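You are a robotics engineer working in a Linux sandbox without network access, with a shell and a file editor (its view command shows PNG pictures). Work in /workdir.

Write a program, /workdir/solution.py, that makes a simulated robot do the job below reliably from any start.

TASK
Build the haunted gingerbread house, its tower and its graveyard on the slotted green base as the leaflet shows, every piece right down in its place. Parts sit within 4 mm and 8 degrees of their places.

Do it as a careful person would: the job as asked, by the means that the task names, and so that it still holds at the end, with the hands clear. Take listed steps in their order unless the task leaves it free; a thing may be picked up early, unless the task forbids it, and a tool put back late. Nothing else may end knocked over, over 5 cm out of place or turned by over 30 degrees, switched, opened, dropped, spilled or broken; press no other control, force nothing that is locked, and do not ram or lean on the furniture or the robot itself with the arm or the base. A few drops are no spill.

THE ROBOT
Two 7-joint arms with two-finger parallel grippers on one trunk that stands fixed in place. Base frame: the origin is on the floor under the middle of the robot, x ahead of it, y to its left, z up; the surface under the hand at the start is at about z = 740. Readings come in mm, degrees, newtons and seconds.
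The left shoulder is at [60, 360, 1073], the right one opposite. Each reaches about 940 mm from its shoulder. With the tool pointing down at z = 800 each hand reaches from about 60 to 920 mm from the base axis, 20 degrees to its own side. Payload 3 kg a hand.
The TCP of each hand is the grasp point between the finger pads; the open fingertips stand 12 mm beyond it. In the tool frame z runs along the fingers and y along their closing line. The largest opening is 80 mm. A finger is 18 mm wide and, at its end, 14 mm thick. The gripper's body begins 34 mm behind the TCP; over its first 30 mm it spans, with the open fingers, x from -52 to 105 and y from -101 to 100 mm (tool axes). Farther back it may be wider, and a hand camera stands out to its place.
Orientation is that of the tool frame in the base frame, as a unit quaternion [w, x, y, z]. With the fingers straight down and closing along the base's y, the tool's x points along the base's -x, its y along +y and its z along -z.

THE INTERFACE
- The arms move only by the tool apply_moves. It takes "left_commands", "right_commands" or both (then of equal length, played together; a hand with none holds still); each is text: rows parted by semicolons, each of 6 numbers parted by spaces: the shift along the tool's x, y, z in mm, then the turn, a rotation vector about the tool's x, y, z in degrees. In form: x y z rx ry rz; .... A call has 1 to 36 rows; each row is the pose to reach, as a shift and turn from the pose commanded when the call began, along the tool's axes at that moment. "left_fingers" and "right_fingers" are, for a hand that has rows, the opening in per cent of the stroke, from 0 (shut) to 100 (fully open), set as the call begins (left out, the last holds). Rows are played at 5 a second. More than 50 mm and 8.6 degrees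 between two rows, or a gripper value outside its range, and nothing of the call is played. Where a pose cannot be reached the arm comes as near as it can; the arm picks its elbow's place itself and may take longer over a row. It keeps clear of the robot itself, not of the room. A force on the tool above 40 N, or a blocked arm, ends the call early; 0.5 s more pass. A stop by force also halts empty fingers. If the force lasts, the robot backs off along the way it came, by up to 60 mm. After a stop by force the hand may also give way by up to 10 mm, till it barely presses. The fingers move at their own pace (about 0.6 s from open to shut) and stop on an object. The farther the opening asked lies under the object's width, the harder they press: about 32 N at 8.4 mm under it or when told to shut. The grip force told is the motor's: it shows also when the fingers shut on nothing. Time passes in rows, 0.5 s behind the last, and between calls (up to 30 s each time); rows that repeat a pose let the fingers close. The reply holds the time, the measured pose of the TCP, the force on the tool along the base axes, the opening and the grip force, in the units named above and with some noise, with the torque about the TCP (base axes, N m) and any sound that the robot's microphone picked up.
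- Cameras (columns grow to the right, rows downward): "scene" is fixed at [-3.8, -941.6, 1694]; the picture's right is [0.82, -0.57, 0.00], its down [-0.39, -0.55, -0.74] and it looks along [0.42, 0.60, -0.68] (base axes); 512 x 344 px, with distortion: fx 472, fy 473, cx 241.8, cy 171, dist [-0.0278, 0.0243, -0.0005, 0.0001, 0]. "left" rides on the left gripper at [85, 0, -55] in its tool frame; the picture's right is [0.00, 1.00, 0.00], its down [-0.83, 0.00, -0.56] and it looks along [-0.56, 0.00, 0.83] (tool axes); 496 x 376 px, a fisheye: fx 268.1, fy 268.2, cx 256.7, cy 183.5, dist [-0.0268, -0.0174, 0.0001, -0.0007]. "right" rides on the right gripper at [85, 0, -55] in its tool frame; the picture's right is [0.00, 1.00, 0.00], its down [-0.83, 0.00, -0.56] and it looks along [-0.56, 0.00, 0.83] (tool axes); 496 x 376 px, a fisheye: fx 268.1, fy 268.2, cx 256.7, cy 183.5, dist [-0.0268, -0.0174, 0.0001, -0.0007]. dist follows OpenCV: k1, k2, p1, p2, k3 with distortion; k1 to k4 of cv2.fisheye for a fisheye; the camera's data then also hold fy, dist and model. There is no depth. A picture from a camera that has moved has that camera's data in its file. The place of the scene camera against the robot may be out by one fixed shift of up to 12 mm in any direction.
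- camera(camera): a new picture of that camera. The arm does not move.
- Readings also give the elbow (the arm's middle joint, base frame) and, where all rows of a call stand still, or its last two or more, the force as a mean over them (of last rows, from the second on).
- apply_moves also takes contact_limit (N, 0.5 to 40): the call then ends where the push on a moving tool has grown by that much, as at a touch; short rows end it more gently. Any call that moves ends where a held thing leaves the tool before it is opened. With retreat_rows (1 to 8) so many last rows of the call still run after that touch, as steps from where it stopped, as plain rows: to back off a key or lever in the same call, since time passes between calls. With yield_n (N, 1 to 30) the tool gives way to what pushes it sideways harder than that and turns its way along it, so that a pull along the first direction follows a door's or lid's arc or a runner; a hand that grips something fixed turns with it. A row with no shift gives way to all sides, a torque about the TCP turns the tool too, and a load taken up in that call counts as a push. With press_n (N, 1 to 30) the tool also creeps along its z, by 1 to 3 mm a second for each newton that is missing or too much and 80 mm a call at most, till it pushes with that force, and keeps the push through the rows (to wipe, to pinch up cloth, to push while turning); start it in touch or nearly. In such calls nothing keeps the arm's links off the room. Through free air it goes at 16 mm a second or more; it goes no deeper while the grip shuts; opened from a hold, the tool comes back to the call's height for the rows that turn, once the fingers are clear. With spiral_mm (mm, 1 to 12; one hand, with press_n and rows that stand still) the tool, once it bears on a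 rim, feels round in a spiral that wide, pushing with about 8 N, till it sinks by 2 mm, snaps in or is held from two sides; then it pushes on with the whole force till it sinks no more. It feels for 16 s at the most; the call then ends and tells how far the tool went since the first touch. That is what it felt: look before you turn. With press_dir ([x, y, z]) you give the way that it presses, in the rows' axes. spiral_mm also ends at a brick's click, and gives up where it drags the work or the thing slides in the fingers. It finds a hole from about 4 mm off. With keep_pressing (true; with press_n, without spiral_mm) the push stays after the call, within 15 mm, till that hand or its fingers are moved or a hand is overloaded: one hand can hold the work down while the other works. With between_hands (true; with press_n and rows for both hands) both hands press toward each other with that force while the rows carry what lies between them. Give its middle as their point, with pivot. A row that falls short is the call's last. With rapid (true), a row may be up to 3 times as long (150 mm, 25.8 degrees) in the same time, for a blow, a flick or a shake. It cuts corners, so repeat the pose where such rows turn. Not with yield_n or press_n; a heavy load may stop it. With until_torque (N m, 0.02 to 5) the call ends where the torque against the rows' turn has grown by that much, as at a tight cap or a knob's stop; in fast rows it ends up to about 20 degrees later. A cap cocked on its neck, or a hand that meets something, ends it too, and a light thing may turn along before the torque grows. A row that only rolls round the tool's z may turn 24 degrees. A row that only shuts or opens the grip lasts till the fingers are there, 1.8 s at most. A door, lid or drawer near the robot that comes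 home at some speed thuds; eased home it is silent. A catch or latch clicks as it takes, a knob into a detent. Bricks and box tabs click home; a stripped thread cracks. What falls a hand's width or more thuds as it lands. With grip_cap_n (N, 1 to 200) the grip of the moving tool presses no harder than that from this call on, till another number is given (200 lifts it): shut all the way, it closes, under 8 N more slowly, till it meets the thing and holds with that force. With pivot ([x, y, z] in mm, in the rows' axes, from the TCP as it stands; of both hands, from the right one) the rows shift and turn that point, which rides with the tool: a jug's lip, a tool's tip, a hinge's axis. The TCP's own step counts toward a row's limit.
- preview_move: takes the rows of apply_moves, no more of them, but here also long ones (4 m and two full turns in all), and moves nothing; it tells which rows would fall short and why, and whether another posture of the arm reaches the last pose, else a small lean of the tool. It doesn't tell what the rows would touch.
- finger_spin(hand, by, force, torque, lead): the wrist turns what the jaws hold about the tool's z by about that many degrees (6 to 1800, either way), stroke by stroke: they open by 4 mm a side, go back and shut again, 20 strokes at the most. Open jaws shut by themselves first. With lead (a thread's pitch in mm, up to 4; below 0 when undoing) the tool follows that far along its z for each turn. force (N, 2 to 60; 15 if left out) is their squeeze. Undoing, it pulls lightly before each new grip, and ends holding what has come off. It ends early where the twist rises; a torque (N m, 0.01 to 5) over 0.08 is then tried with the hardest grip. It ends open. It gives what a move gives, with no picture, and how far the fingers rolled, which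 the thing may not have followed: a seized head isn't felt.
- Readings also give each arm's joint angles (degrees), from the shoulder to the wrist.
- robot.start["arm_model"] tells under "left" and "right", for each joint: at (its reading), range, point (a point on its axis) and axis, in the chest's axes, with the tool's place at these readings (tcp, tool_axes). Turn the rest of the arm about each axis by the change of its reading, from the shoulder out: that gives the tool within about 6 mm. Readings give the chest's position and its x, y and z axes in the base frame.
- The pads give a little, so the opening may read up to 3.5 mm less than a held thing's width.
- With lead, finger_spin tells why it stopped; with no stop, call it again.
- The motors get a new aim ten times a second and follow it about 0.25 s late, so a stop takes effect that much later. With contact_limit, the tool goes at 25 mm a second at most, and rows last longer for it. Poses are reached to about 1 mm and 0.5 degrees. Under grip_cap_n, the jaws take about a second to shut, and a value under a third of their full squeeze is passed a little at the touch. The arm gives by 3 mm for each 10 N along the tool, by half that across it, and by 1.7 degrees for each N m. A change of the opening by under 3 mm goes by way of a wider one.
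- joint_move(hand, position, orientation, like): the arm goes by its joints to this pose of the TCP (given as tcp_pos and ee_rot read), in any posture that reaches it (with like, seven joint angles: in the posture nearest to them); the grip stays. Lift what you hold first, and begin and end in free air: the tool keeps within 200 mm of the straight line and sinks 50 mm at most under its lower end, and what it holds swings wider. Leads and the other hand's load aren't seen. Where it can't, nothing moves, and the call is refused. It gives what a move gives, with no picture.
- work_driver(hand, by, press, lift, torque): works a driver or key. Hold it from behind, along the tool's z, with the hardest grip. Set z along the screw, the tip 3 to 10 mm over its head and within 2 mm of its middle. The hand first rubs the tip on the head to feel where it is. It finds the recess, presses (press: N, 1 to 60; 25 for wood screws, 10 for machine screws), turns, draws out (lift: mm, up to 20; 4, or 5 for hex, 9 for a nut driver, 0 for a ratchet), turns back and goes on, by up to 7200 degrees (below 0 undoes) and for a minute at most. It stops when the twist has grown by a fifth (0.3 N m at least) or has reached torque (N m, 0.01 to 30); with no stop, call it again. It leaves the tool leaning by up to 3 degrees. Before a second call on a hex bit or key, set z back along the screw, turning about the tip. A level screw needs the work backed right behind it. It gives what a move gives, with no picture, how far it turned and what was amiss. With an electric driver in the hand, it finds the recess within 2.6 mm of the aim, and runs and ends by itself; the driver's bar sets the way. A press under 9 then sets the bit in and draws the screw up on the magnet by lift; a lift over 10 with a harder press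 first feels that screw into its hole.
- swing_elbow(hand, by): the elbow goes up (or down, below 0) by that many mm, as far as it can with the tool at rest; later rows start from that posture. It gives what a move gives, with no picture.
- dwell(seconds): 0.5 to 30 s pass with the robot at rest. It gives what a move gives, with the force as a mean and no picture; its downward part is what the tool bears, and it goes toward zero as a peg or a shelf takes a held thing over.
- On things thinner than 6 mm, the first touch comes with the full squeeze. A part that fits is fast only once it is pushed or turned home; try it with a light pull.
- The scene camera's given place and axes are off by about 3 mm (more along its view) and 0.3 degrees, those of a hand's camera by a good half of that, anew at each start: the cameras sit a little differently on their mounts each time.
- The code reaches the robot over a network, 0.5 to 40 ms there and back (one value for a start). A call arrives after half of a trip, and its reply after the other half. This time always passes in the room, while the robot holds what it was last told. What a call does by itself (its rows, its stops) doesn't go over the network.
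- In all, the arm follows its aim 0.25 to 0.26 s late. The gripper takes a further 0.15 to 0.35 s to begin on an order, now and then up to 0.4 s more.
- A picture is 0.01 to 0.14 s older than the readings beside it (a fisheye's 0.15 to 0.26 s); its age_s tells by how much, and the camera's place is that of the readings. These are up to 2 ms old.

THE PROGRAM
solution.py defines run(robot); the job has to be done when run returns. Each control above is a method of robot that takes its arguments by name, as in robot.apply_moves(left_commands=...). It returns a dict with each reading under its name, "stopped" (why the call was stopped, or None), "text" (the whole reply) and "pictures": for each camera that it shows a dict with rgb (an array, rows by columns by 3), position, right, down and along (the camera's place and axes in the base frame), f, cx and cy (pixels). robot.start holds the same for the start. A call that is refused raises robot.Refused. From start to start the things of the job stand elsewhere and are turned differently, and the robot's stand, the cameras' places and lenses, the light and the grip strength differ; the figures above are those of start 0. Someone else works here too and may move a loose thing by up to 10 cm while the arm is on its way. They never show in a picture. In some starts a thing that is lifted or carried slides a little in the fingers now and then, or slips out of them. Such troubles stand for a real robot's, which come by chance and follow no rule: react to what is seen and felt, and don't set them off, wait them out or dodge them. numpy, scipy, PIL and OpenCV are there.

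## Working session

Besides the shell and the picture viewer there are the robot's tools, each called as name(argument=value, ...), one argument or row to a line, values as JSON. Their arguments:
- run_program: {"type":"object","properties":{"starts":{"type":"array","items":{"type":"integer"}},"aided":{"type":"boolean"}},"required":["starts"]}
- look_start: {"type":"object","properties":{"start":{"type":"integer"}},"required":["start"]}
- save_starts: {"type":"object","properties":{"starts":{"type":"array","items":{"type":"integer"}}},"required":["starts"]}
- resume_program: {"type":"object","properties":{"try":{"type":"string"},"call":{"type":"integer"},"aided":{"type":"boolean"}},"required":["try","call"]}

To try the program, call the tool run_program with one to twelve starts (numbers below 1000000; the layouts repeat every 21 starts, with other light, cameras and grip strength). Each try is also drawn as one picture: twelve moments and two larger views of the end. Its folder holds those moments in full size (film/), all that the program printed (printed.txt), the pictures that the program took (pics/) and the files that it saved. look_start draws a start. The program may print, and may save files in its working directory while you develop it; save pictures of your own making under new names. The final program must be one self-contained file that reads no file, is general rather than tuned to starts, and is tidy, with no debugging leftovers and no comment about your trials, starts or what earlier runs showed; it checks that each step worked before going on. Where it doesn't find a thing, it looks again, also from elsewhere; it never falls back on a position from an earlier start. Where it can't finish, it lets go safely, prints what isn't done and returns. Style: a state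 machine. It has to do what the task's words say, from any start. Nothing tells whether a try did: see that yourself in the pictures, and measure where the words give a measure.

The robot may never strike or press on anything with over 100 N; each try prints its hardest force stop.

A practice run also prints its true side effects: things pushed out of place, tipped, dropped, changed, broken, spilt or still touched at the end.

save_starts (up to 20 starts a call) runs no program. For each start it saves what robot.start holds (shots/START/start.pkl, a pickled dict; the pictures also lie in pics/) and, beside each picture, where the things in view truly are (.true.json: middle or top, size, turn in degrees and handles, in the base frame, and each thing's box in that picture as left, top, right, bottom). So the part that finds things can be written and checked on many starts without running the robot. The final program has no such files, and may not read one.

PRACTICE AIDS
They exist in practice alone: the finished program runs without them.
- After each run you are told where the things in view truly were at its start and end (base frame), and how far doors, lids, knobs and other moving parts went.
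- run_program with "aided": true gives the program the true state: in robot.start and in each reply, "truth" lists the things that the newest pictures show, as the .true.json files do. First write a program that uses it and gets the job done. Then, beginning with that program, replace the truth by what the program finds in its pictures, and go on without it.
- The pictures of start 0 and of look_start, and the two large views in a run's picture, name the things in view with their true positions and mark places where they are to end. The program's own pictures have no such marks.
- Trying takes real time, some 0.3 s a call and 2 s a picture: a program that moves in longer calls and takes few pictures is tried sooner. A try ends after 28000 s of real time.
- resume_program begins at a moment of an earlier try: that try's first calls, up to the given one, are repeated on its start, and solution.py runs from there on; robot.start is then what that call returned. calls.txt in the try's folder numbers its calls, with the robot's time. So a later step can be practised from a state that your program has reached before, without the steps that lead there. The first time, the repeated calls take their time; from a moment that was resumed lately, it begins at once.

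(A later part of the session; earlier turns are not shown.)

View /workdir/dev/a.png

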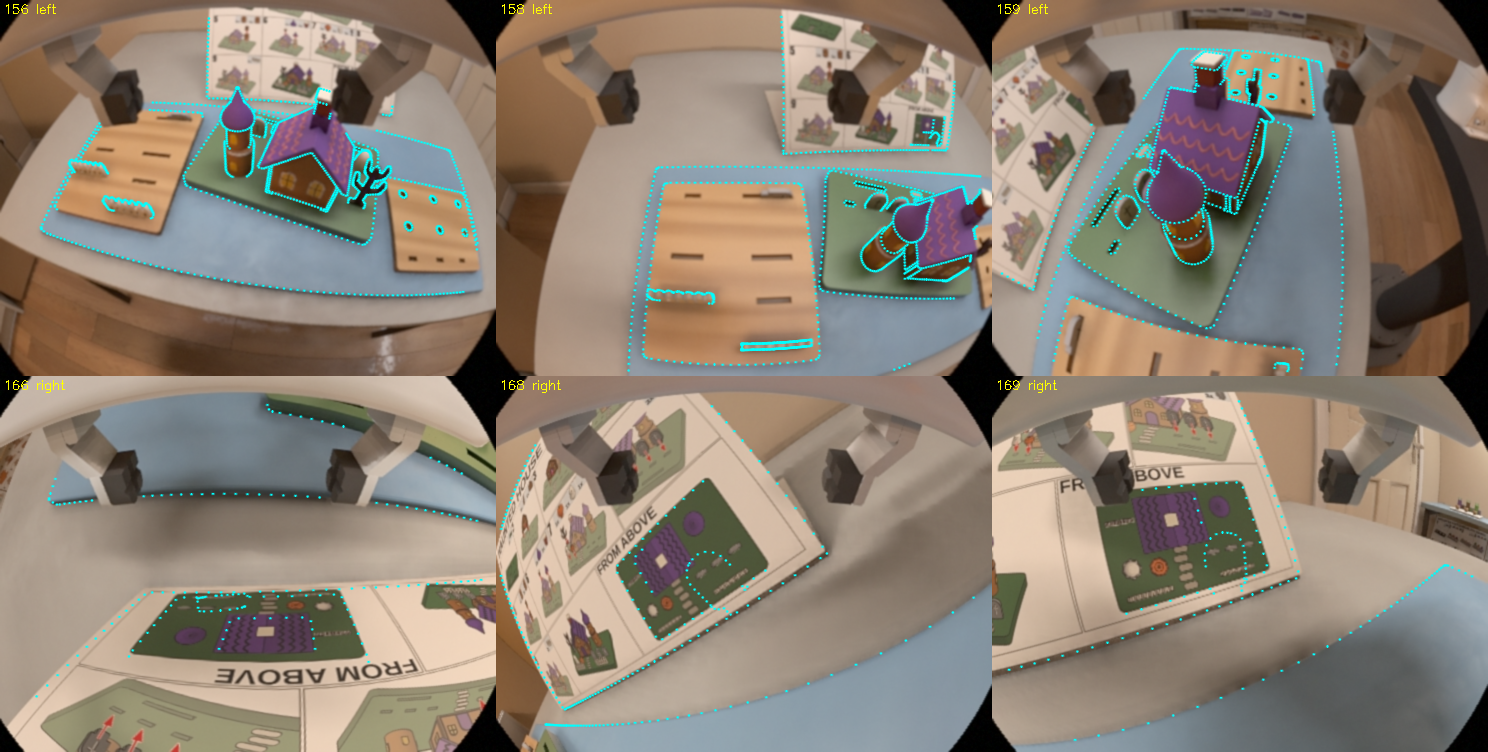

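```bash
cd /workdir/dev; wc src/*.py; cat /tmp/pa.txt /tmp/pb.txt | cut -c1-220; ps aux | grep p2m | head; cat src/10_geom.py src/20_kit.py
```

```text
   232   1208   9473 src/10_geom.py
   238   1712  11859 src/20_kit.py
   209   1629  11942 src/30_arm.py
   273   1621  13745 src/40_world.py
   304   2035  17218 src/45_plan.py
   225   1222  11595 src/50_body.py
   378   2453  20169 src/60_view.py
   294   1986  16530 src/70_search.py
   285   1860  15883 src/80_eyes.py
   369   1826  17577 src/90_builder.py
  2807  17552 145991 total
0 67s ghos:r7,air[260,-100,90]a103,l1 grav:r5
1 38s grav:r7
2 37s grav:r5
3 70s BASE [ -0. -81.] yaw -90 11s early chim:r0 early pump:r0 ghos:r10,air[-260,-100,90]a97,l1 tree:l4>bench,l0 grav:r8>bench,r5
4 87s shut air,air,spir:r5 shut pump:r1 grav:r5
5 66s grav:r7
6 52s grav:r7
7 40s grav:r7
8 53s ghos:r15,air[-260,-20,140]a120,l6>bench,l1 grav:r5
11 61s ghos:l4>bench,r1 grav:r7
12 63s spir:r6,air[260,-100,140]a133,l1 pump:r9>bench,r4 grav:l8>bench,l5
13 94s slim:r7,air[260,-100,90]a105,l0 spir:r5 pump:r7>bench,r3 ghos:r6>bench,l3 grav:l9>bench,l5
14 63s spir:r5 ghos:r4>bench,l1 grav:r5
15 70s slim:r8,air[-190,-100,90]a115,l2 grav:r5
16 109s BASE [  0. -33.] yaw -90 18s early air,air,slim:r1 early pump:r0 chim:r5 ghos:r7,air[-260,-100,90]a123,l1 grav:r7
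17 36s grav:r7
18 31s spir:r5 chim:r8>bench,r0 grav:r5
agent    10888  0.0  0.0   4320  2648 ?        S    08:16   0:00 grep p2m
"""Builds the haunted gingerbread house on its slotted base, in the order of the leaflet.

Every part is modelled as a few convex solids. The models are fitted to the hand cameras'
pictures, grasps are chosen against them, and a state machine (class Builder) takes each part
from where it is seen to its place. Lengths are in mm, angles in degrees, poses are 4x4 matrices.
"""
from collections import Counter
from copy import deepcopy
from dataclasses import dataclass, field, replace
from enum import Enum, auto
from functools import cache, cached_property, lru_cache, partial
from itertools import product

import cv2
import numpy as np
from scipy.ndimage import grey_opening
from scipy.sparse.csgraph import dijkstra
from scipy.spatial import ConvexHull
from scipy.spatial.distance import cdist
from scipy.spatial.transform import Rotation

# ----------------------------------------------------------------------------------------------
# Geometry
# ----------------------------------------------------------------------------------------------

UP = np.array([0.0, 0.0, 1.0])


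def pose_of(place=(0, 0, 0), rotation=np.eye(3)):
    pose = np.eye(4)
    pose[:3, :3], pose[:3, 3] = rotation, place
    return pose


def shift(x=0.0, y=0.0, z=0.0):
    return pose_of((x, y, z))


def turn(x=0.0, y=0.0, z=0.0):
    """The turn by a rotation vector, as a pose."""
    return pose_of(rotation=Rotation.from_rotvec([x, y, z], degrees=True).as_matrix())


def inverse(pose):
    return np.linalg.inv(pose)


def carry(pose, points):
    """The points, given in the frame of the pose (or of each pose), in the frame outside it."""
    place = pose[:3, 3] if pose.ndim == 2 else pose[..., None, :3, 3]
    return points @ np.swapaxes(pose[..., :3, :3], -1, -2) + place


def unit(vectors):
    return vectors / np.maximum(np.linalg.norm(vectors, axis=-1, keepdims=True), 1e-9)


def dot(a, b):
    return (a * b).sum(-1)


def rotation_vector(rotation):
    return Rotation.from_matrix(rotation).as_rotvec(degrees=True)


def angle_between(a, b):
    return np.degrees(np.arccos(np.clip(dot(unit(a), unit(b)), -1, 1)))


def yaw_of(pose):
    return np.degrees(np.arctan2(pose[1, 0], pose[0, 0]))


def apart(a, b):
    """The distance and the angle between two poses."""
    return np.linalg.norm(a[:3, 3] - b[:3, 3]), np.linalg.norm(rotation_vector(a[:3, :3].T @ b[:3, :3]))


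def along_line(a, b, spacing):
    """Points spread evenly between a and b, and the length that each stands for."""
    length = np.linalg.norm(b - a)
    count = max(1, round(length / spacing))
    return a + np.outer((np.arange(count) + 0.5) / count, b - a), length / count


# A point on an edge: its direction, the normals of the two faces, and the way into the material.
EDGE = np.dtype([("at", float, 3), ("along", float, 3), ("one", float, 3), ("other", float, 3),
                 ("inward", float, 3), ("length", float), ("colour", int)])
# A point on a face.
SPOT = np.dtype([("at", float, 3), ("normal", float, 3), ("area", float), ("colour", int)])


def edge_points(a, b, one, other, inward, colour, spacing):
    points, length = along_line(a, b, spacing)
    return [(p, unit(b - a), one, other, unit(inward), length, colour) for p in points]


class Solid:
    """A convex piece of one colour."""

    def __init__(self, corners, colour, spacing=3.5):
        hull = ConvexHull(np.array(corners, float))
        self.colour, self.corners = colour, hull.points[hull.vertices]
        self.planes = np.unique(hull.equations.round(4), axis=0)
        edges, spots = [], []
        for i, triangle in enumerate(hull.simplices):
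            normal = hull.equations[i, :3]
            for k, j in enumerate(hull.neighbors[i]):
                beside = hull.equations[j, :3]
                if j > i and normal @ beside < 0.9999:
                    a, b = hull.points[np.delete(triangle, k)]
                    edges += edge_points(a, b, normal, beside, -normal - beside, colour, spacing)
            a, b, c = hull.points[triangle]
            area = np.linalg.norm(np.cross(b - a, c - a)) / 2
            count = max(1, round(area / (1.6 * spacing) ** 2))
            for n in range(count):
                u, v = np.sqrt((n + 0.5) / count), (0.5 + 0.618 * n) % 1
                spots.append((a + u * (b - a + v * (c - b)), normal, area / count, colour))
        self.edges, self.spots = np.array(edges, EDGE), np.array(spots, SPOT)

    def outside(self, points):
        """How far the points lie outside the solid (below zero: inside)."""
        return (points @ self.planes[:, :3].T + self.planes[:, 3]).max(-1)

    def entry(self, eye, rays):
        """How far each ray from the eye runs until it enters the solid (inf if it misses)."""
        slope = rays @ self.planes[:, :3].T
        reach = -(eye @ self.planes[:, :3].T + self.planes[:, 3]) / np.where(slope == 0, 1e-12, slope)
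        enter = np.where(slope < 0, reach, 0).max(1)
        return np.where(enter < np.where(slope >= 0, reach, np.inf).min(1), enter, np.inf)


def block(x, y, z, colour, spacing=3.5):
    return Solid(list(product(x, y, z)), colour, spacing)


def square(width, z, colour):
    return block((-width / 2, width / 2), (-width / 2, width / 2), z, colour)


def plate(outline, thickness, colour):
    """A flat piece with this outline in x and z."""
    return Solid([(x, y, z) for x, z in outline for y in (-thickness / 2, thickness / 2)], colour)


def circle(radius, count=20):
    angles = np.linspace(0, 2 * np.pi, count, endpoint=False)
    return radius * np.column_stack([np.cos(angles), np.sin(angles)])


def lathe(profile, colour):
    """A round piece about z with this profile of radius and height."""
    return Solid([(x, y, z) for radius, z in profile for x, y in circle(radius)], colour)


def rectangle(width, depth):
    return np.array([(-1, -1), (1, -1), (1, 1), (-1, 1)]) * (width / 2, depth / 2)


def slab(x, y, z, rounding, colour):
    """A level board with rounded corners."""
    ring = circle(rounding, 12)
    inner = product((x[0] + rounding, x[1] - rounding), (y[0] + rounding, y[1] - rounding))
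    return Solid([(u, v, w) for corner in inner for u, v in ring + corner for w in z], colour, 9)


def rim(outline, middle, colour):
    """The edge points of a level outline that has this colour around it."""
    corners = np.column_stack([outline, np.zeros(len(outline))]) + middle
    edges = []
    for a, b in zip(corners, np.roll(corners, -1, 0)):
        edges += edge_points(a, b, UP, -UP, np.cross(b - a, UP), colour, 6.0)
    return np.array(edges, EDGE)


def piping(outline, colour):
    """The points of a raised line that runs round this outline in x and z on both faces of a panel."""
    edges = []
    for side in (-1, 1):
        corners, face = np.array([(x, 4 * side, z) for x, z in outline], float), np.array([0.0, side, 0])
        for a, b in zip(corners, np.roll(corners, -1, 0)):
            edges += edge_points(a, b, face, -face, np.cross(b - a, face) - face, colour, 4.5)
    return np.array(edges, EDGE)


class Shape:
    """Convex solids that move as one, and rims drawn on them."""

    def __init__(self, solids, rims=()):
        self.solids = solids
        self.corners = np.concatenate([s.corners for s in solids])
        self.middle = (self.corners.min(0) + self.corners.max(0)) / 2
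        self.radius = np.linalg.norm(self.corners - self.middle, axis=1).max()
        edges, spots = np.concatenate([s.edges for s in solids]), np.concatenate([s.spots for s in solids])
        self.spots = spots[self.outside(spots["at"] + 0.3 * spots["normal"]) > 0]
        self.edges = np.concatenate([edges, *rims])
        self.skin = np.concatenate([self.corners, edges["at"], self.spots["at"]])

    def outside(self, points):
        return np.min([s.outside(points) for s in self.solids], axis=0)

    def entry(self, pose, eye, rays):
        """How far each ray runs until it meets the shape at this pose."""
        eye, rays = carry(inverse(pose), eye), rays @ pose[:3, :3]
        reach = np.full(len(rays), np.inf)
        near = np.linalg.norm(np.cross(rays, self.middle - eye), axis=1) < self.radius
        if near.any():
            reach[near] = np.min([s.entry(eye, rays[near]) for s in self.solids], axis=0)
        return reach

    def outline(self, pose, eye):
        """The edge points of the shape at this pose that the eye sees against something else."""
        eye, edges = carry(inverse(pose), eye), self.edges
        sight = unit(edges["at"] - eye)
        keep = dot(sight, edges["one"]) * dot(sight, edges["other"]) < 0
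        edges, sight = edges[keep], sight[keep]
        outward = np.cross(sight, edges["along"])
        edges["length"] *= np.linalg.norm(outward, axis=1)
        outward = -unit(outward) * np.sign(dot(outward, edges["inward"]))[:, None]
        flat = dot(edges["one"], edges["other"]) < -0.999
        beside, reach = unit(edges["at"] + 0.7 * outward - eye), np.linalg.norm(edges["at"] - eye, axis=1)
        keep = np.ones(len(edges), bool)
        for solid in self.solids:
            met = solid.entry(eye, beside)
            hidden = np.where(edges["colour"] == solid.colour, met < np.inf, met < reach + 1)
            keep &= np.where(flat, met > reach - 6, ~hidden)
        edges = edges[keep]
        edges["at"], edges["along"] = carry(pose, edges["at"]), edges["along"] @ pose[:3, :3].T
        edges["inward"] = -outward[keep] @ pose[:3, :3].T
        return edges


# ----------------------------------------------------------------------------------------------
# The kit. A part's frame has z up and its origin where the part's tab or peg meets its body.
# ----------------------------------------------------------------------------------------------

PALE, BLUE, WOOD, GREEN, BISCUIT, PURPLE, ORANGE, BRICK, STONE, LIQUORICE, YELLOW, BLACK, ICING = range(13)

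TABLE_Z, RACK_Z, BASE_Z = 740.0, 764.5, 768.0
PEG, PANEL, PLAY = 9.5, 7.0, 1.0


@dataclass(eq=False)
class Kind:
    """A sort of part.
    holds: places for the pads, as (middle, heading of the closing line, its slant, cost).
    peg: the length of its tab, or the sort of its peg.
    sides: in how many headings it has the same form; faces: in how many it also looks the same.
    rests: the tilts at which it can rest. marks: spots of colour that tell how it is turned.
    flip: the turn end over end after which it has much the same outline, if there is one."""
    name: str
    shape: Shape
    holds: list
    peg: object = None
    sides: int = 2
    faces: int = 2
    rests: tuple = (0, 90)
    marks: np.ndarray = None
    flip: np.ndarray = None

    def twist(self, steps):
        return turn(z=360 * steps / self.sides)

    def seatings(self, pose):
        """The poses that it may have in the socket for this pose: upright or, if it is a panel, leaning."""
        upright = shift(*pose[:3, 3]) @ turn(z=yaw_of(pose))
        return [upright @ turn(x=lean) for lean in ((0, -7.5, 7.5) if self.sides == 2 and self.peg else (0,))]

    def fits(self, peg):
        """Whether it can stand in the slot or hole that is made for this tab or peg."""
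        if all(isinstance(length, (int, float)) for length in (peg, self.peg)):
            return peg >= self.peg
        return peg is not None and peg == self.peg


ACROSS, ALONG, ROUND = 0, 90, 24


def tab(length, colour):
    return block((-length / 2, length / 2), (-PANEL / 2, PANEL / 2), (-PEG, 0), colour)


def round_peg(colour):
    return lathe([(6.0, -PEG), (6.9, 1 - PEG), (6.9, 0)], colour)


def marks(colour, *places):
    """Spots of this colour at these (place, normal)."""
    return np.array([(place, normal, 1, colour) for place, normal in places], SPOT)


def face_holds(*places):
    """Holds across a panel's thickness at these (x, z, cost) and at their mirror images."""
    return [((side * x, 0, z), ACROSS, 0, cost) for x, z, cost in places for side in {1, -1 if x else 1}]


def middle_holds(heading, *places):
    """Holds on a part's axis at these (z, cost)."""
    return [((0, 0, z), heading, 0, cost) for z, cost in places]


TAB_HOLDS = middle_holds(ALONG, (-11, 2))


def gable(name, tab_length):
    wall = plate([(-45, 0), (45, 0), (45, 59.5), (0, 104.5), (-45, 59.5)], PANEL, BISCUIT)
    holds = face_holds((0, 84, 0), (0, 91, 0.2), (12, 76, 0.1), (23, 65, 0.1), (34, 52, 0.3), (34, 32, 0.5))
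    icing = piping([(-42, 4), (42, 4), (42, 58), (0, 100), (-42, 58)], ICING)
    return Kind(name, Shape([wall, tab(tab_length, BISCUIT)], [icing]), holds + TAB_HOLDS, tab_length)


def side_wall():
    wall = block((-30.5, 30.5), (-PANEL / 2, PANEL / 2), (0, 58), BISCUIT)
    holds = face_holds((0, 47, 0), (0, 53, 0.2), (20, 48, 0.2), (23, 53, 0.4))
    holds += middle_holds(ALONG, (47, 0.2), (53, 0.3), (32, 0.2), (12, 0.6)) + TAB_HOLDS
    icing = piping([(-27.5, 4), (27.5, 4), (27.5, 55), (-27.5, 55)], ICING)
    return Kind("side wall", Shape([wall, tab(40, BISCUIT)], [icing]), holds, 40)


def fence():
    solids = [tab(56, STONE), block((-36.5, 36.5), (-PANEL / 2, PANEL / 2), (0, 7), STONE),
              block((-36.5, 36.5), (-PANEL / 2, PANEL / 2), (14.5, 19), STONE)]
    solids += [plate([(x - 3.5, 7), (x + 3.5, 7), (x + 3.5, 23), (x, 28.5), (x - 3.5, 23)], PANEL, STONE)
               for x in range(-33, 34, 11)]
    holds = face_holds((0, 14, 0), (0, 20, 0.2), (11, 16, 0.1), (22, 16, 0.2), (27.5, 19, 0.4))
    return Kind("fence", Shape(solids), holds + middle_holds(ALONG, (15, 0.8), (19, 0.9), (6, 1)) + TAB_HOLDS, 56)


def gravestone():
    head = [(x, 22 + z) for x, z in circle(13, 16) if z > -1] + [(-13, 0), (13, 0)]
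    holds = face_holds((0, 20, 0), (0, 27, 0.1), (6, 23, 0.2), (8, 27, 0.3))
    holds += middle_holds(ALONG, (18, 0.1), (25, 0.3), (5, 0.8))
    return Kind("gravestone", Shape([plate(head, PANEL, STONE), tab(16, STONE)]), holds, 16)


def tree():
    solids = [tab(21.5, LIQUORICE), block((-12.5, 12.5), (-PANEL / 2, PANEL / 2), (0, 6), LIQUORICE),
              plate([(-5, 6), (5, 6), (4.2, 79), (0, 82), (-4.2, 79)], PANEL, LIQUORICE)]
    for side in (-1, 1):
        for a, b, radius in (((0, 32), (18, 44), 3), ((18, 44), (20, 58), 3),
                             ((0, 62), (12, 73), 2.6), ((12, 73), (13.5, 87), 2.6)):
            ends = [(side * (x + u), z + v) for x, z in (a, b) for u, v in circle(radius, 8)]
            solids.append(plate(ends, PANEL, LIQUORICE))
    holds = face_holds((0, 68, 0), (0, 75, 0.2), (0, 58, 0.2)) + middle_holds(ALONG, (81, 0.7), (55, 0.5), (47, 0.5), (18, 0.6), (-2, 1))
    return Kind("tree", Shape(solids), holds, 21.5)


def roof():
    slopes = [plate([(0, 51), (0, 58.2), (side * 58.2, 0), (side * 51, 0)], 91.5, PURPLE) for side in (-1, 1)]
    holds = middle_holds(ACROSS, (68, 0.1), (71, 0.2)) + middle_holds(ALONG, (63, 0), (67, 0.1))
    holds += [((45, y, 9.6), ALONG, 135, 3) for y in (-33, 0, 33)]
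    return Kind("roof", Shape(slopes + [square(22, (48, 72.4), PURPLE)]), holds)


def drum(name, radius, height, window_z):
    body = lathe([(radius, 0), (radius, height)], BISCUIT)
    holds = middle_holds(ACROSS, (height - 22, 0), (height - 13, 0.05), (height - 6, 0.3), (7, 0.8))

    def around(headings, *heights):
        normals = [turn(z=heading)[:3, 0] for heading in headings]
        return [(radius * normal + z * UP, normal) for normal in normals for z in heights]

    across = [heading + 57 * aside / radius for heading in range(0, 360, 90) for aside in range(-4, 5, 2)]
    windows, ring = around(across, window_z - 5, window_z + 4), around(range(0, 360, 9), height - 1.3)
    looks = np.concatenate([marks(YELLOW, *windows), marks(ICING, *ring)])
    return Kind(name, Shape([body, round_peg(BISCUIT)]), holds, "round", ROUND, 4, (0, 90, 180), looks,
                shift(z=height) @ turn(x=180))


def spire():
    solids = [lathe([(20.3, 0), (21.2, 5), (19.3, 11), (15, 18), (9.2, 26)], PURPLE),
              lathe([(9.2, 26), (0.8, 48.4)], PURPLE), round_peg(PURPLE)]
    return Kind("spire", Shape(solids), middle_holds(ACROSS, (7, 0), (11, 0.1), (1, 0.8)), "round", ROUND, ROUND, (0, 31, 116))


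def chimney():
    cap = [(x, y, z) for width, z in ((21.6, 19.7), (21.6, 23), (19.6, 24.5)) for x, y in rectangle(width, width)]
    solids = [square(12, (-PEG, 0), BRICK), square(18, (0, 19.7), BRICK), Solid(cap, PALE)]
    return Kind("chimney", Shape(solids), middle_holds(ACROSS, (17, 0), (22, 0.1), (0, 0.8)), "square", 4, 4, (0, 84, 180))


def pumpkin():
    solids = [lathe([(8, 0), (12.7, 4), (14.3, 9), (14.2, 13), (12.4, 18), (7, 21)], ORANGE), round_peg(ORANGE),
              square(3.4, (20.5, 27), ORANGE)]
    holds = middle_holds(ACROSS, (12, 0), (15, 0.2), (6, 0.8))
    return Kind("pumpkin", Shape(solids), holds, "round", ROUND, ROUND, (0, 58, 145), marks(BLACK, ((0, 0, 23), UP)))


def ghost():
    body = lathe([(14.4, 0), (13.2, 12), (11.7, 22), (9.8, 29), (7.4, 34), (4.4, 37), (1, 38.8)], PALE)
    holds = middle_holds(ACROSS, (13, 0), (19, 0.1), (24, 0.4), (4, 0.8))
    face = marks(BLACK, ((-4.3, -10.1, 27.3), (-0.4, -0.9, 0.2)), ((4.3, -10.1, 27.3), (0.4, -0.9, 0.2)),
                 ((0, -12.2, 20.3), (0, -1, 0.1)))
    return Kind("ghost", Shape([body, round_peg(PALE)]), holds, "round", ROUND, 1, (0, 98), face)


KINDS = {kind.name: kind for kind in (
    side_wall(), gable("window gable", 70), gable("door gable", 50), roof(), drum("wide drum", 20, 52, 22),
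    drum("slim drum", 16, 40, 19), spire(), chimney(), pumpkin(), ghost(), tree(), gravestone(), fence())}


@dataclass(eq=False)
class Place:
    """Where a part may be put: its pose on the base, on the bench or on the part named. The leaflet's
    places have the number of their step and, once it is there, their part. Where there is no
    socket, the part just lies."""
    step: int
    kind: str
    pose: np.ndarray
    on: str = "base"
    socket: bool = True
    part: object = None

    def rests_on(self, other):
        return self.on == other.kind or (self.kind == "roof" and other.step < self.step)


def leaflet_places():
    return [Place(2, "side wall", shift(16.5, 30) @ turn(z=90)), Place(2, "side wall", shift(-66.5, 30) @ turn(z=90)),
            Place(2, "window gable", shift(-25, 65)), Place(3, "door gable", shift(-25, -5)),
            Place(4, "roof", shift(-25, 30, 53.2)),
            Place(5, "wide drum", shift(72, 42)), Place(5, "slim drum", shift(z=52), "wide drum"),
            Place(6, "spire", shift(z=40), "slim drum"), Place(6, "chimney", shift(z=72.6), "roof"),
            Place(7, "pumpkin", shift(-66, -40)), Place(7, "ghost", shift(-108, -34)),
            Place(7, "tree", shift(-110, 40)),
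            Place(8, "gravestone", shift(32, -36)), Place(8, "gravestone", shift(70, -36)),
            Place(8, "gravestone", shift(108, -36)),
            Place(9, "fence", shift(-90, -76)), Place(9, "fence", shift(70, -76))]


def base_shape():
    """The green base, with its origin in the middle of its top."""
    slots = [(-25, 65, 70, PANEL), (-25, -5, 50, PANEL), (-66.5, 30, PANEL, 40), (16.5, 30, PANEL, 40),
             (-110, 40, 22, PANEL), (32, -36, 16, PANEL), (70, -36, 16, PANEL), (108, -36, 16, PANEL),
             (-90, -76, 56, PANEL), (70, -76, 56, PANEL)]
    rims = [rim(rectangle(w + PLAY, d + PLAY), (x, y, 0), GREEN) for x, y, w, d in slots]
    rims += [rim(circle(7.7, 12), (x, y, 0), GREEN) for x, y in ((72, 42), (-108, -34), (-66, -40))]
    rims += [rim(rectangle(23.1, 10.6), (-25 + 2 * (-1) ** n, -20 - 15 * n, 0.6), GREEN) for n in range(5)]
    return Shape([slab((-142, 142), (-92, 92), (-16, 0), 8, GREEN)], rims)


# The bench is the mat with its two racks; its origin is the mat's middle, level with the racks' tops.
RACK_SLOTS = [("window gable", -215, 100), ("tree", -320, 100), ("door gable", -215, 10), ("side wall", -320, 10),
              ("side wall", -215, -45), ("fence", -320, -45), ("fence", -215, -100),
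              ("gravestone", 195, -112), ("gravestone", 253, -112), ("gravestone", 311, -112)]
RACK_HOLES = [("wide drum", 195, 0), ("slim drum", 265, 0), ("spire", 335, 0), ("pumpkin", 195, -60), ("ghost", 265, -60),
              ("chimney", 335, -60)]


def bench_shape():
    slabs = [slab((-387, 387), (-162, 162), (-24.5, -12.5), 5, BLUE),
             slab((-365, -164), (-122, 122), (-12.5, 0), 6, WOOD), slab((165, 365), (-130, 30), (-12.5, 0), 6, WOOD)]
    return Shape(slabs, [rim(rectangle(13, 13) if name == "chimney" else circle(7.7, 12), (x, y, 0), WOOD)
                         for name, x, y in RACK_HOLES])


def leaflet_shape():
    """The leaning sheet and its green view from above, with the origin in the middle of its foot."""
    lean = shift(z=2) @ turn(x=-28.5)
    boxes = ((((-210, 210), (0, 3), (0, 299)), PALE), (((73, 179), (-1.5, 0), (12, 80)), GREEN),
             (((95, 137), (-2, -1.5), (41, 74)), PURPLE))
    return Shape([Solid(carry(lean, np.array(list(product(*box)), float)), colour, 9) for box, colour in boxes])


BASE, BENCH, LEAFLET = base_shape(), bench_shape(), leaflet_shape()
PATH = Shape([block((-39, -11), (-86, -14), (0, 0.6), PALE, 100)])
# The part of the table that is searched, and the drop before it, in the bench's frame.
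TABLE_TOP, BRINK = block((-560, 560), (-205, 260), (-200, 200), PALE, 900), Shape([block((-1500, 1500), (-1500, -205), (-26, -25), PALE, 900)])
```

```bash
cd /workdir/dev; cat src/90_builder.py | head -420
```

```text
# ----------------------------------------------------------------------------------------------
# The job
# ----------------------------------------------------------------------------------------------

class State(Enum):
    SURVEY = auto()
    PLAN = auto()
    FIND = auto()
    PICK = auto()
    DRAW = auto()
    LIFT = auto()
    CARRY = auto()
    HAND_OVER = auto()
    INSERT = auto()
    CHECK = auto()
    INSPECT = auto()
    RECOVER = auto()
    FINISH = auto()
    DONE = auto()


# Where a part may wait to be measured, in the frame of its goal.
HOVERS = [(x, y, z) for z in (22, 36, 60, 100) for x, y in ((0, 0), (0, 8), (0, -8), (8, 0), (-8, 0))]
TOUCH, PRESS = 6.0, 9.0
PATIENCE, MOST_STEPS = 3, 90


class Builder:
    """The state machine. Each state is a method that returns the next one."""

    def __init__(self, robot):
        self.world = World()
        self.body = Body(robot, self.world)
        self.eyes = Eyes(self.body)
        self.leg = self.origin = self.trusted = None
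        self.early, self.barred, self.counts = [], [], Counter()

    def run(self):
        state = State.SURVEY
        while state is not State.DONE:
            if self.count(len(self.world.open_places())) > MOST_STEPS:
                state = State.FINISH
            try:
                state = getattr(self, state.name.lower())()
            except (Setback, self.body.robot.Refused) as setback:
                print(f"{state.name.lower()}: {setback}")
                state = State.DONE if state is State.FINISH else State.RECOVER
        for place in self.world.open_places():
            print(f"not done: step {place.step}, {place.kind}")

    def count(self, event):
        """Counts an event and returns how often it has now happened."""
        self.counts[event] += 1
        return self.counts[event]

    def survey(self):
        """Finds everything, and the way along which the base has to be drawn, if it has."""
        world = self.world
        self.eyes.survey((-40, 0, 40)[self.count("survey") % 3])
        if any(part.pose is None for part in world.parts) and self.count(("missing", len(world.open_places()))) == 1:
            return State.SURVEY
        world.path = base_path(world, self.body.arms) if world.places[1].part is None and self.counts["draw"] < 3 else []
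        self.early = None
        return State.PLAN

    def plan(self):
        """Chooses the next leg: a part that is in the way, the base, or the leaflet's next part."""
        world, arms = self.world, self.body.arms
        if not world.open_places():
            return State.INSPECT
        if self.early is None:
            self.early = world.covering_parts() or (swept_parts(world) if world.path else shut_in(world, arms))
        while self.early:
            part = self.early[0]
            self.leg = part.pose is not None and self.count(part) < 6 and Ways(world, arms, part).leg_aside()
            if self.leg:
                return State.PICK
            self.early.remove(part)
        if world.path and world.places[0].part:
            self.leg = handle_leg(world, arms, world.places[0])
            if self.leg:
                return State.PICK
            world.path = []
        self.leg = best_leg(world, arms, world.open_places()[0])
        if self.leg:
            return State.PICK
        return State.SURVEY if self.count(("no way", world.open_places()[0])) < 4 else State.FINISH

    def find(self):
        """Looks for a part that is not where it was thought to be."""
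        part, self.early, before = self.leg.part, None, self.leg.part.middle
        self.world.reopen(part)
        if self.eyes.find_again(part):
            self.trusted = part if np.linalg.norm(part.middle - before) < 4 else None
            return State.PLAN
        part.pose, part.fallen = None, True
        return State.SURVEY

    def pick(self):
        """Checks from close by where the part is, and grips it."""
        body, leg = self.body, self.leg
        hand, part, planned = leg.hand, leg.part, gripped_pose(leg.part, leg.seating) @ leg.grasp
        hover = planned @ shift(z=-APPROACH)
        body.park(OTHER[hand])
        part.misgrips.append(planned)
        body.travel(hand, body.arms[hand].solve(hover[None], leg.joints[None])[0][0], leg.opening)
        part.misgrips.pop()
        if not self.eyes.confirm(part, self.eyes.look(hand)) and part is not self.trusted:
            return State.FIND
        tool = gripped_pose(part, leg.seating) @ leg.grasp
        distance, angle = apart(planned, tool)
        if distance > 5 or angle > 10:
            return State.PLAN
        met, self.trusted = self.reach_for(tool), None
        if not met:
            body.fingers(hand, 0)
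        if met or not -5 < body.gap(hand) - leg.width < 3:
            print(f"pick: the fingers {'met something at' if met else 'did not close on'} the {part.name}")
            part.misgrips.append(tool)
            part.fallen = not part.seated
            body.fingers(hand, leg.opening)
            body.slide(hand, hover, 15)
            return State.FIND
        offset = twisted(twist_of(inverse(tool) @ body.tool(hand)) * (1, 0, 1, 0, 1, 0))
        body.loads[hand], self.barred, self.counts["setback"] = (part, inverse(leg.grasp @ offset)), [], 0
        return State.DRAW if self.world.path and leg.place.part is part else State.LIFT

    def reach_for(self, tool):
        """Brings the open fingers to this pose, or by touch to just above the floor if they are to be that
        low. Returns why they were stopped before, if they were."""
        body, hand = self.body, self.leg.hand
        low = Terrain([self.world.bench, self.world.base]).finger_room(tool[None], self.leg.opening)[0] < 2.5
        met = body.slide(hand, tool @ shift(z=-28), 15) or body.slide(hand, shift(z=2 * low) @ tool, 5, contact_limit=TOUCH)
        if met:
            return met
        body.settle(hand, shift(z=2 * low) @ tool, 0.7)
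        if low and body.slide(hand, shift(z=-3) @ tool, 1, contact_limit=2):
            body.slide(hand, shift(z=0.6) @ body.tool(hand))
        return None

    def draw(self):
        """Draws the base along its path by the side wall in the hand."""
        body, world, hand = self.body, self.world, self.leg.hand
        handle = inverse(world.base.pose) @ body.tool(hand)
        self.count("draw")
        stopped = body.play(hand, [pose @ handle for pose in world.path], contact_limit=20)
        reached = body.tool(hand) @ inverse(handle)
        world.put_ground(world.base, shift(*reached[:2, 3], BASE_Z) @ turn(z=yaw_of(reached)))
        self.let_go(self.leg.opening)
        world.reopen(self.leg.part)
        if stopped:
            print(f"draw: the base did not go all the way: {stopped}")
        return State.SURVEY

    def lift(self):
        """Lifts the gripped part clear."""
        body, hand, part = self.body, self.leg.hand, self.leg.part
        self.origin = Place(0, part.name, inverse(self.world.bench.pose) @ part.pose, "bench", part.seated)
        part.seated, part.doubt = False, 0
        part.misgrips.append(body.tool(hand))
        body.play(hand, [shift(z=z) @ body.tool(hand) for z in (4, 10, 20, APPROACH)])
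        self.keep_hold()
        part.misgrips, part.fallen = [], False
        return State.CARRY

    def holds(self):
        """Whether the leg's part is in the fingers."""
        self.body.place_loads()
        return self.body.gap(self.leg.hand) > 3

    def keep_hold(self):
        if not self.holds():
            raise Setback(f"the {self.leg.part.name} has left the fingers")

    def goal(self):
        return self.world.goal(self.leg.place) @ self.leg.part.kind.twist(self.leg.twist)

    def take_aim(self):
        """Chooses how the part is let go as it now sits in the fingers, and another place if that has become hard."""
        ways, last, due = WaysOn(self.body, self.leg, self.barred), self.leg, self.world.open_places()[0]
        leg = last.place.on != "air" and ways.leg(last.place, None, heading_costs(last.part) if last.place is due else last.later)
        if not leg or leg.cost > last.cost + 5:
            leg = cheapest([leg, ways.first_leg(due) if due.kind == last.part.name else None]) or ways.leg_aside()
        leg = leg or cheapest([ways.leg(self.origin, None, 0)])
        if not leg:
            raise Setback(f"there is nowhere to put the {last.part.name} as it is held")
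        self.leg = leg

    def hover_posture(self):
        """A posture that holds the part over its goal, with some room around it."""
        body, hand, goal = self.body, self.leg.hand, self.goal()
        level = turn(z=yaw_of(goal))[:3, :3]
        tools = np.array([shift(*(level @ hover)) @ goal @ inverse(body.loads[hand][1]) for hover in HOVERS])
        postures, strains = body.arms[hand].solve(tools, np.tile(self.leg.joints, (len(tools), 1)))
        rooms = body.room_along(hand, postures, body.terrain(), body.arms[OTHER[hand]].trunk, [self.leg.width])
        return postures[np.where(np.isfinite(strains), np.minimum(rooms, 5), -np.inf).argmax()]

    def carry(self):
        """Brings the part over its goal, where both cameras measure the one against the other."""
        body, eyes, hand, part = self.body, self.eyes, self.leg.hand, self.leg.part
        self.take_aim()
        body.travel(hand, self.leg.joints if self.leg.next else self.hover_posture())
        self.keep_hold()
        watcher = eyes.move_to_see([OTHER[hand]], part, [unit(part.middle - eyes.lens(each)[:3, 3])
                                                         for each in (HANDS if self.counts["setback"] else [hand])])
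        views = eyes.look(hand, *[watcher] * bool(watcher))
        self.keep_hold()
        ground, below = self.world.ground(self.leg.place), self.world.below(self.leg.place)
        if not eyes.follow_ground(ground, views):
            raise Setback(f"the {ground.name} is not where it was")
        if below and not (eyes.confirm(below.part, views, 150) and below.part.seated):
            if self.counts["setback"] >= PATIENCE - 1:
                self.world.reopen(below.part)
            raise Setback(f"the {below.kind} is not in its place")
        if not eyes.measure_load(hand, views) and not self.counts["setback"]:
            raise Setback(f"the {part.name} does not show in the fingers")
        self.take_aim()
        goal = self.goal()
        aside, angle = np.linalg.norm((goal - part.pose)[:2, 3]), apart(goal, part.pose)[1]
        if self.leg.next:
            return State.HAND_OVER
        return State.INSERT if aside < 14 and angle < 12 else State.CARRY

    def hand_over(self):
        """Holds the part out for the other hand, and lets go once that has closed on it."""
        body, part, giving, taking = self.body, self.leg.part, self.leg, self.leg.next
        body.travel(giving.hand, giving.joints)
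        self.keep_hold()
        body.travel(taking.hand, taking.joints, taking.opening)
        tool = part.pose @ taking.grasp
        met = body.slide(taking.hand, tool @ shift(z=-APPROACH), 30) or body.slide(taking.hand, tool, 5, contact_limit=TOUCH)
        if not met:
            body.fingers(taking.hand, 0)
        if met or not -5 < body.gap(taking.hand) - taking.width < 3:
            body.fingers(taking.hand, taking.opening)
            body.slide(taking.hand, tool @ shift(z=-STAND_OFF), 15)
            raise Setback(f"the {taking.hand} hand did not get hold of the {part.name}")
        self.let_go(giving.opening, STAND_OFF)
        self.leg, part.stopovers = taking, part.stopovers + 1
        body.loads[taking.hand] = part, inverse(taking.grasp)
        return State.CARRY

    def insert(self):
        """Lowers the part until it touches; if it is not down yet, presses and feels for the socket."""
        body, hand, part, socket = self.body, self.leg.hand, self.leg.part, self.leg.place.socket
        tool = self.goal() @ inverse(body.loads[hand][1])
        hover, above = body.tool(hand), shift(z=PEG + 3) @ tool

        def height():
            return body.tool(hand)[2, 3] - tool[2, 3]

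        def press(**options):
            down = body.tool(hand)[:3, :3].T @ -UP
            body.play(hand, [body.tool(hand)], press_n=PRESS, press_dir=down.round(4).tolist(), **options)

        stopped = body.slide(hand, shift(z=max(height(), PEG + 6)) @ tool, 5, contact_limit=TOUCH)
        stopped = stopped or body.slide(hand, above, 4, contact_limit=TOUCH)
        if not stopped:
            body.settle(hand, above, 0.3)
            body.slide(hand, shift(z=-4) @ tool, 2, contact_limit=TOUCH if socket else 3)
        self.keep_hold()
        if socket and PEG / 2 < height() < PEG + 4:
            press(spiral_mm=4)
        if socket and 2 < height() < PEG / 2:
            press()
        self.keep_hold()
        short = height()
        if short > PEG / 2:
            body.slide(hand, shift(z=hover[2, 3] - body.tool(hand)[2, 3]) @ body.tool(hand), 8)
            raise Setback(f"the {part.name} stopped {short:.0f} mm short")
        self.let_go(self.leg.opening)
        part.seated = socket
        return State.CHECK

    def let_go(self, opening, away=APPROACH):
        """Opens the fingers and draws them back, at least so far and until no piece of the part is between them."""
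        body, hand = self.body, self.leg.hand
        skin = carry(body.loads[hand][1], self.leg.part.shape.skin)
        away = max(away, TIP_Z + 8 - skin[np.abs(skin[:, 0]) < 14, 2].min(initial=0))
        body.fingers(hand, opening)
        body.loads[hand] = None
        body.play(hand, [body.tool(hand) @ shift(z=-back) for back in (4, 12, *np.linspace(24, away, 1 + int(away / 20)))])

    def check(self):
        """Looks whether the part that was let go sits right; only then is its place filled."""
        eyes, part, place = self.eyes, self.leg.part, self.leg.place
        if place is not self.world.open_places()[0]:
            part.stopovers, self.early = part.stopovers + 1, None
        if not place.socket:
            part.doubt = 2
            return State.PLAN
        views = eyes.look(*[hand for hand in HANDS if hand == self.leg.hand or not self.body.is_parked(hand)])
        eyes.follow_ground(self.world.ground(place), views)
        right = eyes.measure_seat(part, self.goal(), views)
        if right is None:
            part.fallen = True
            return State.FIND
        if not right:
            print(f"check: the {part.name} does not sit right")
        elif place is self.world.open_places()[0] and place.kind == part.name and self.faces_right(part, place):
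            self.world.fill(place, part)
        return State.PLAN

    def faces_right(self, part, place):
        """Whether a part with one face looks the way that the leaflet shows, or can be turned no better."""
        if part.kind.faces > 1:
            return True
        part.faced = 0.0
        self.eyes.find_face(part, [])
        return part.faced < FACED or self.count("face") > 3 or apart(part.pose, self.world.goal(place))[1] < 6

    def inspect(self):
        """Looks the finished work over. A part that no longer sits right is placed again."""
        world, eyes, views = self.world, self.eyes, []
        for _ in range(3):
            views += eyes.look_closely(world.base, views, distances=(300, 380))
        eyes.follow_ground(world.base, views)
        for place in world.places[::-1]:
            part, above = place.part, [other for other in world.places if other.rests_on(place)]
            goal = world.goal(place)
            goal = goal @ turn(z=(yaw_of(part.pose) - yaw_of(goal)) * (part.kind.sides > 2))
            verdict = judge(views, part.shape, part.pose, world.seen(part))
            looks_right = verdict.edges > 0.6 or verdict.seen < 100 or any(other.kind == "roof" for other in above)
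            if looks_right and apart(part.pose, goal)[0] < 3 and all(other.part for other in above):
                continue
            if not eyes.measure_seat(part, goal, views, 3.6, 6):
                print(f"inspect: the {part.name} no longer sits right")
                world.reopen(part)
        self.early = None
        return State.PLAN if world.open_places() and self.count("inspect") < 3 else State.FINISH

    def recover(self):
        """After a setback: goes on with the part if it is still held, else looks for it or at everything."""
        body = self.body
        body.rest()
        if not any(body.loads.values()):
            return State.SURVEY
        if self.holds() and self.count("setback") < 3 * PATIENCE:
            self.barred += [self.leg.place] * (self.counts["setback"] % PATIENCE == 0)
            return State.CARRY
        part = self.leg.part
        self.set_down()
        part.pose, part.doubt, part.fallen = self.world.laid_down(part.shape, part.pose), 15, True
        return State.FIND

    def set_down(self):
        """Lowers what is still in the fingers until it touches, and lets go."""
        body, hand = self.body, self.leg.hand
        if self.holds():
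            body.slide(hand, shift(z=-300) @ body.tool(hand), 5, contact_limit=3)
            body.place_loads()
            self.let_go(min(STROKE, body.gap(hand) + 10))
        else:
            body.loads[hand] = None
            body.fingers(hand, 12)

    def finish(self):
        """Lets go and takes the hands away."""
        if any(self.body.loads.values()):
            self.set_down()
        for hand in HANDS:
            self.body.park(hand)
        return State.DONE


def run(robot):
    Builder(robot).run()
```

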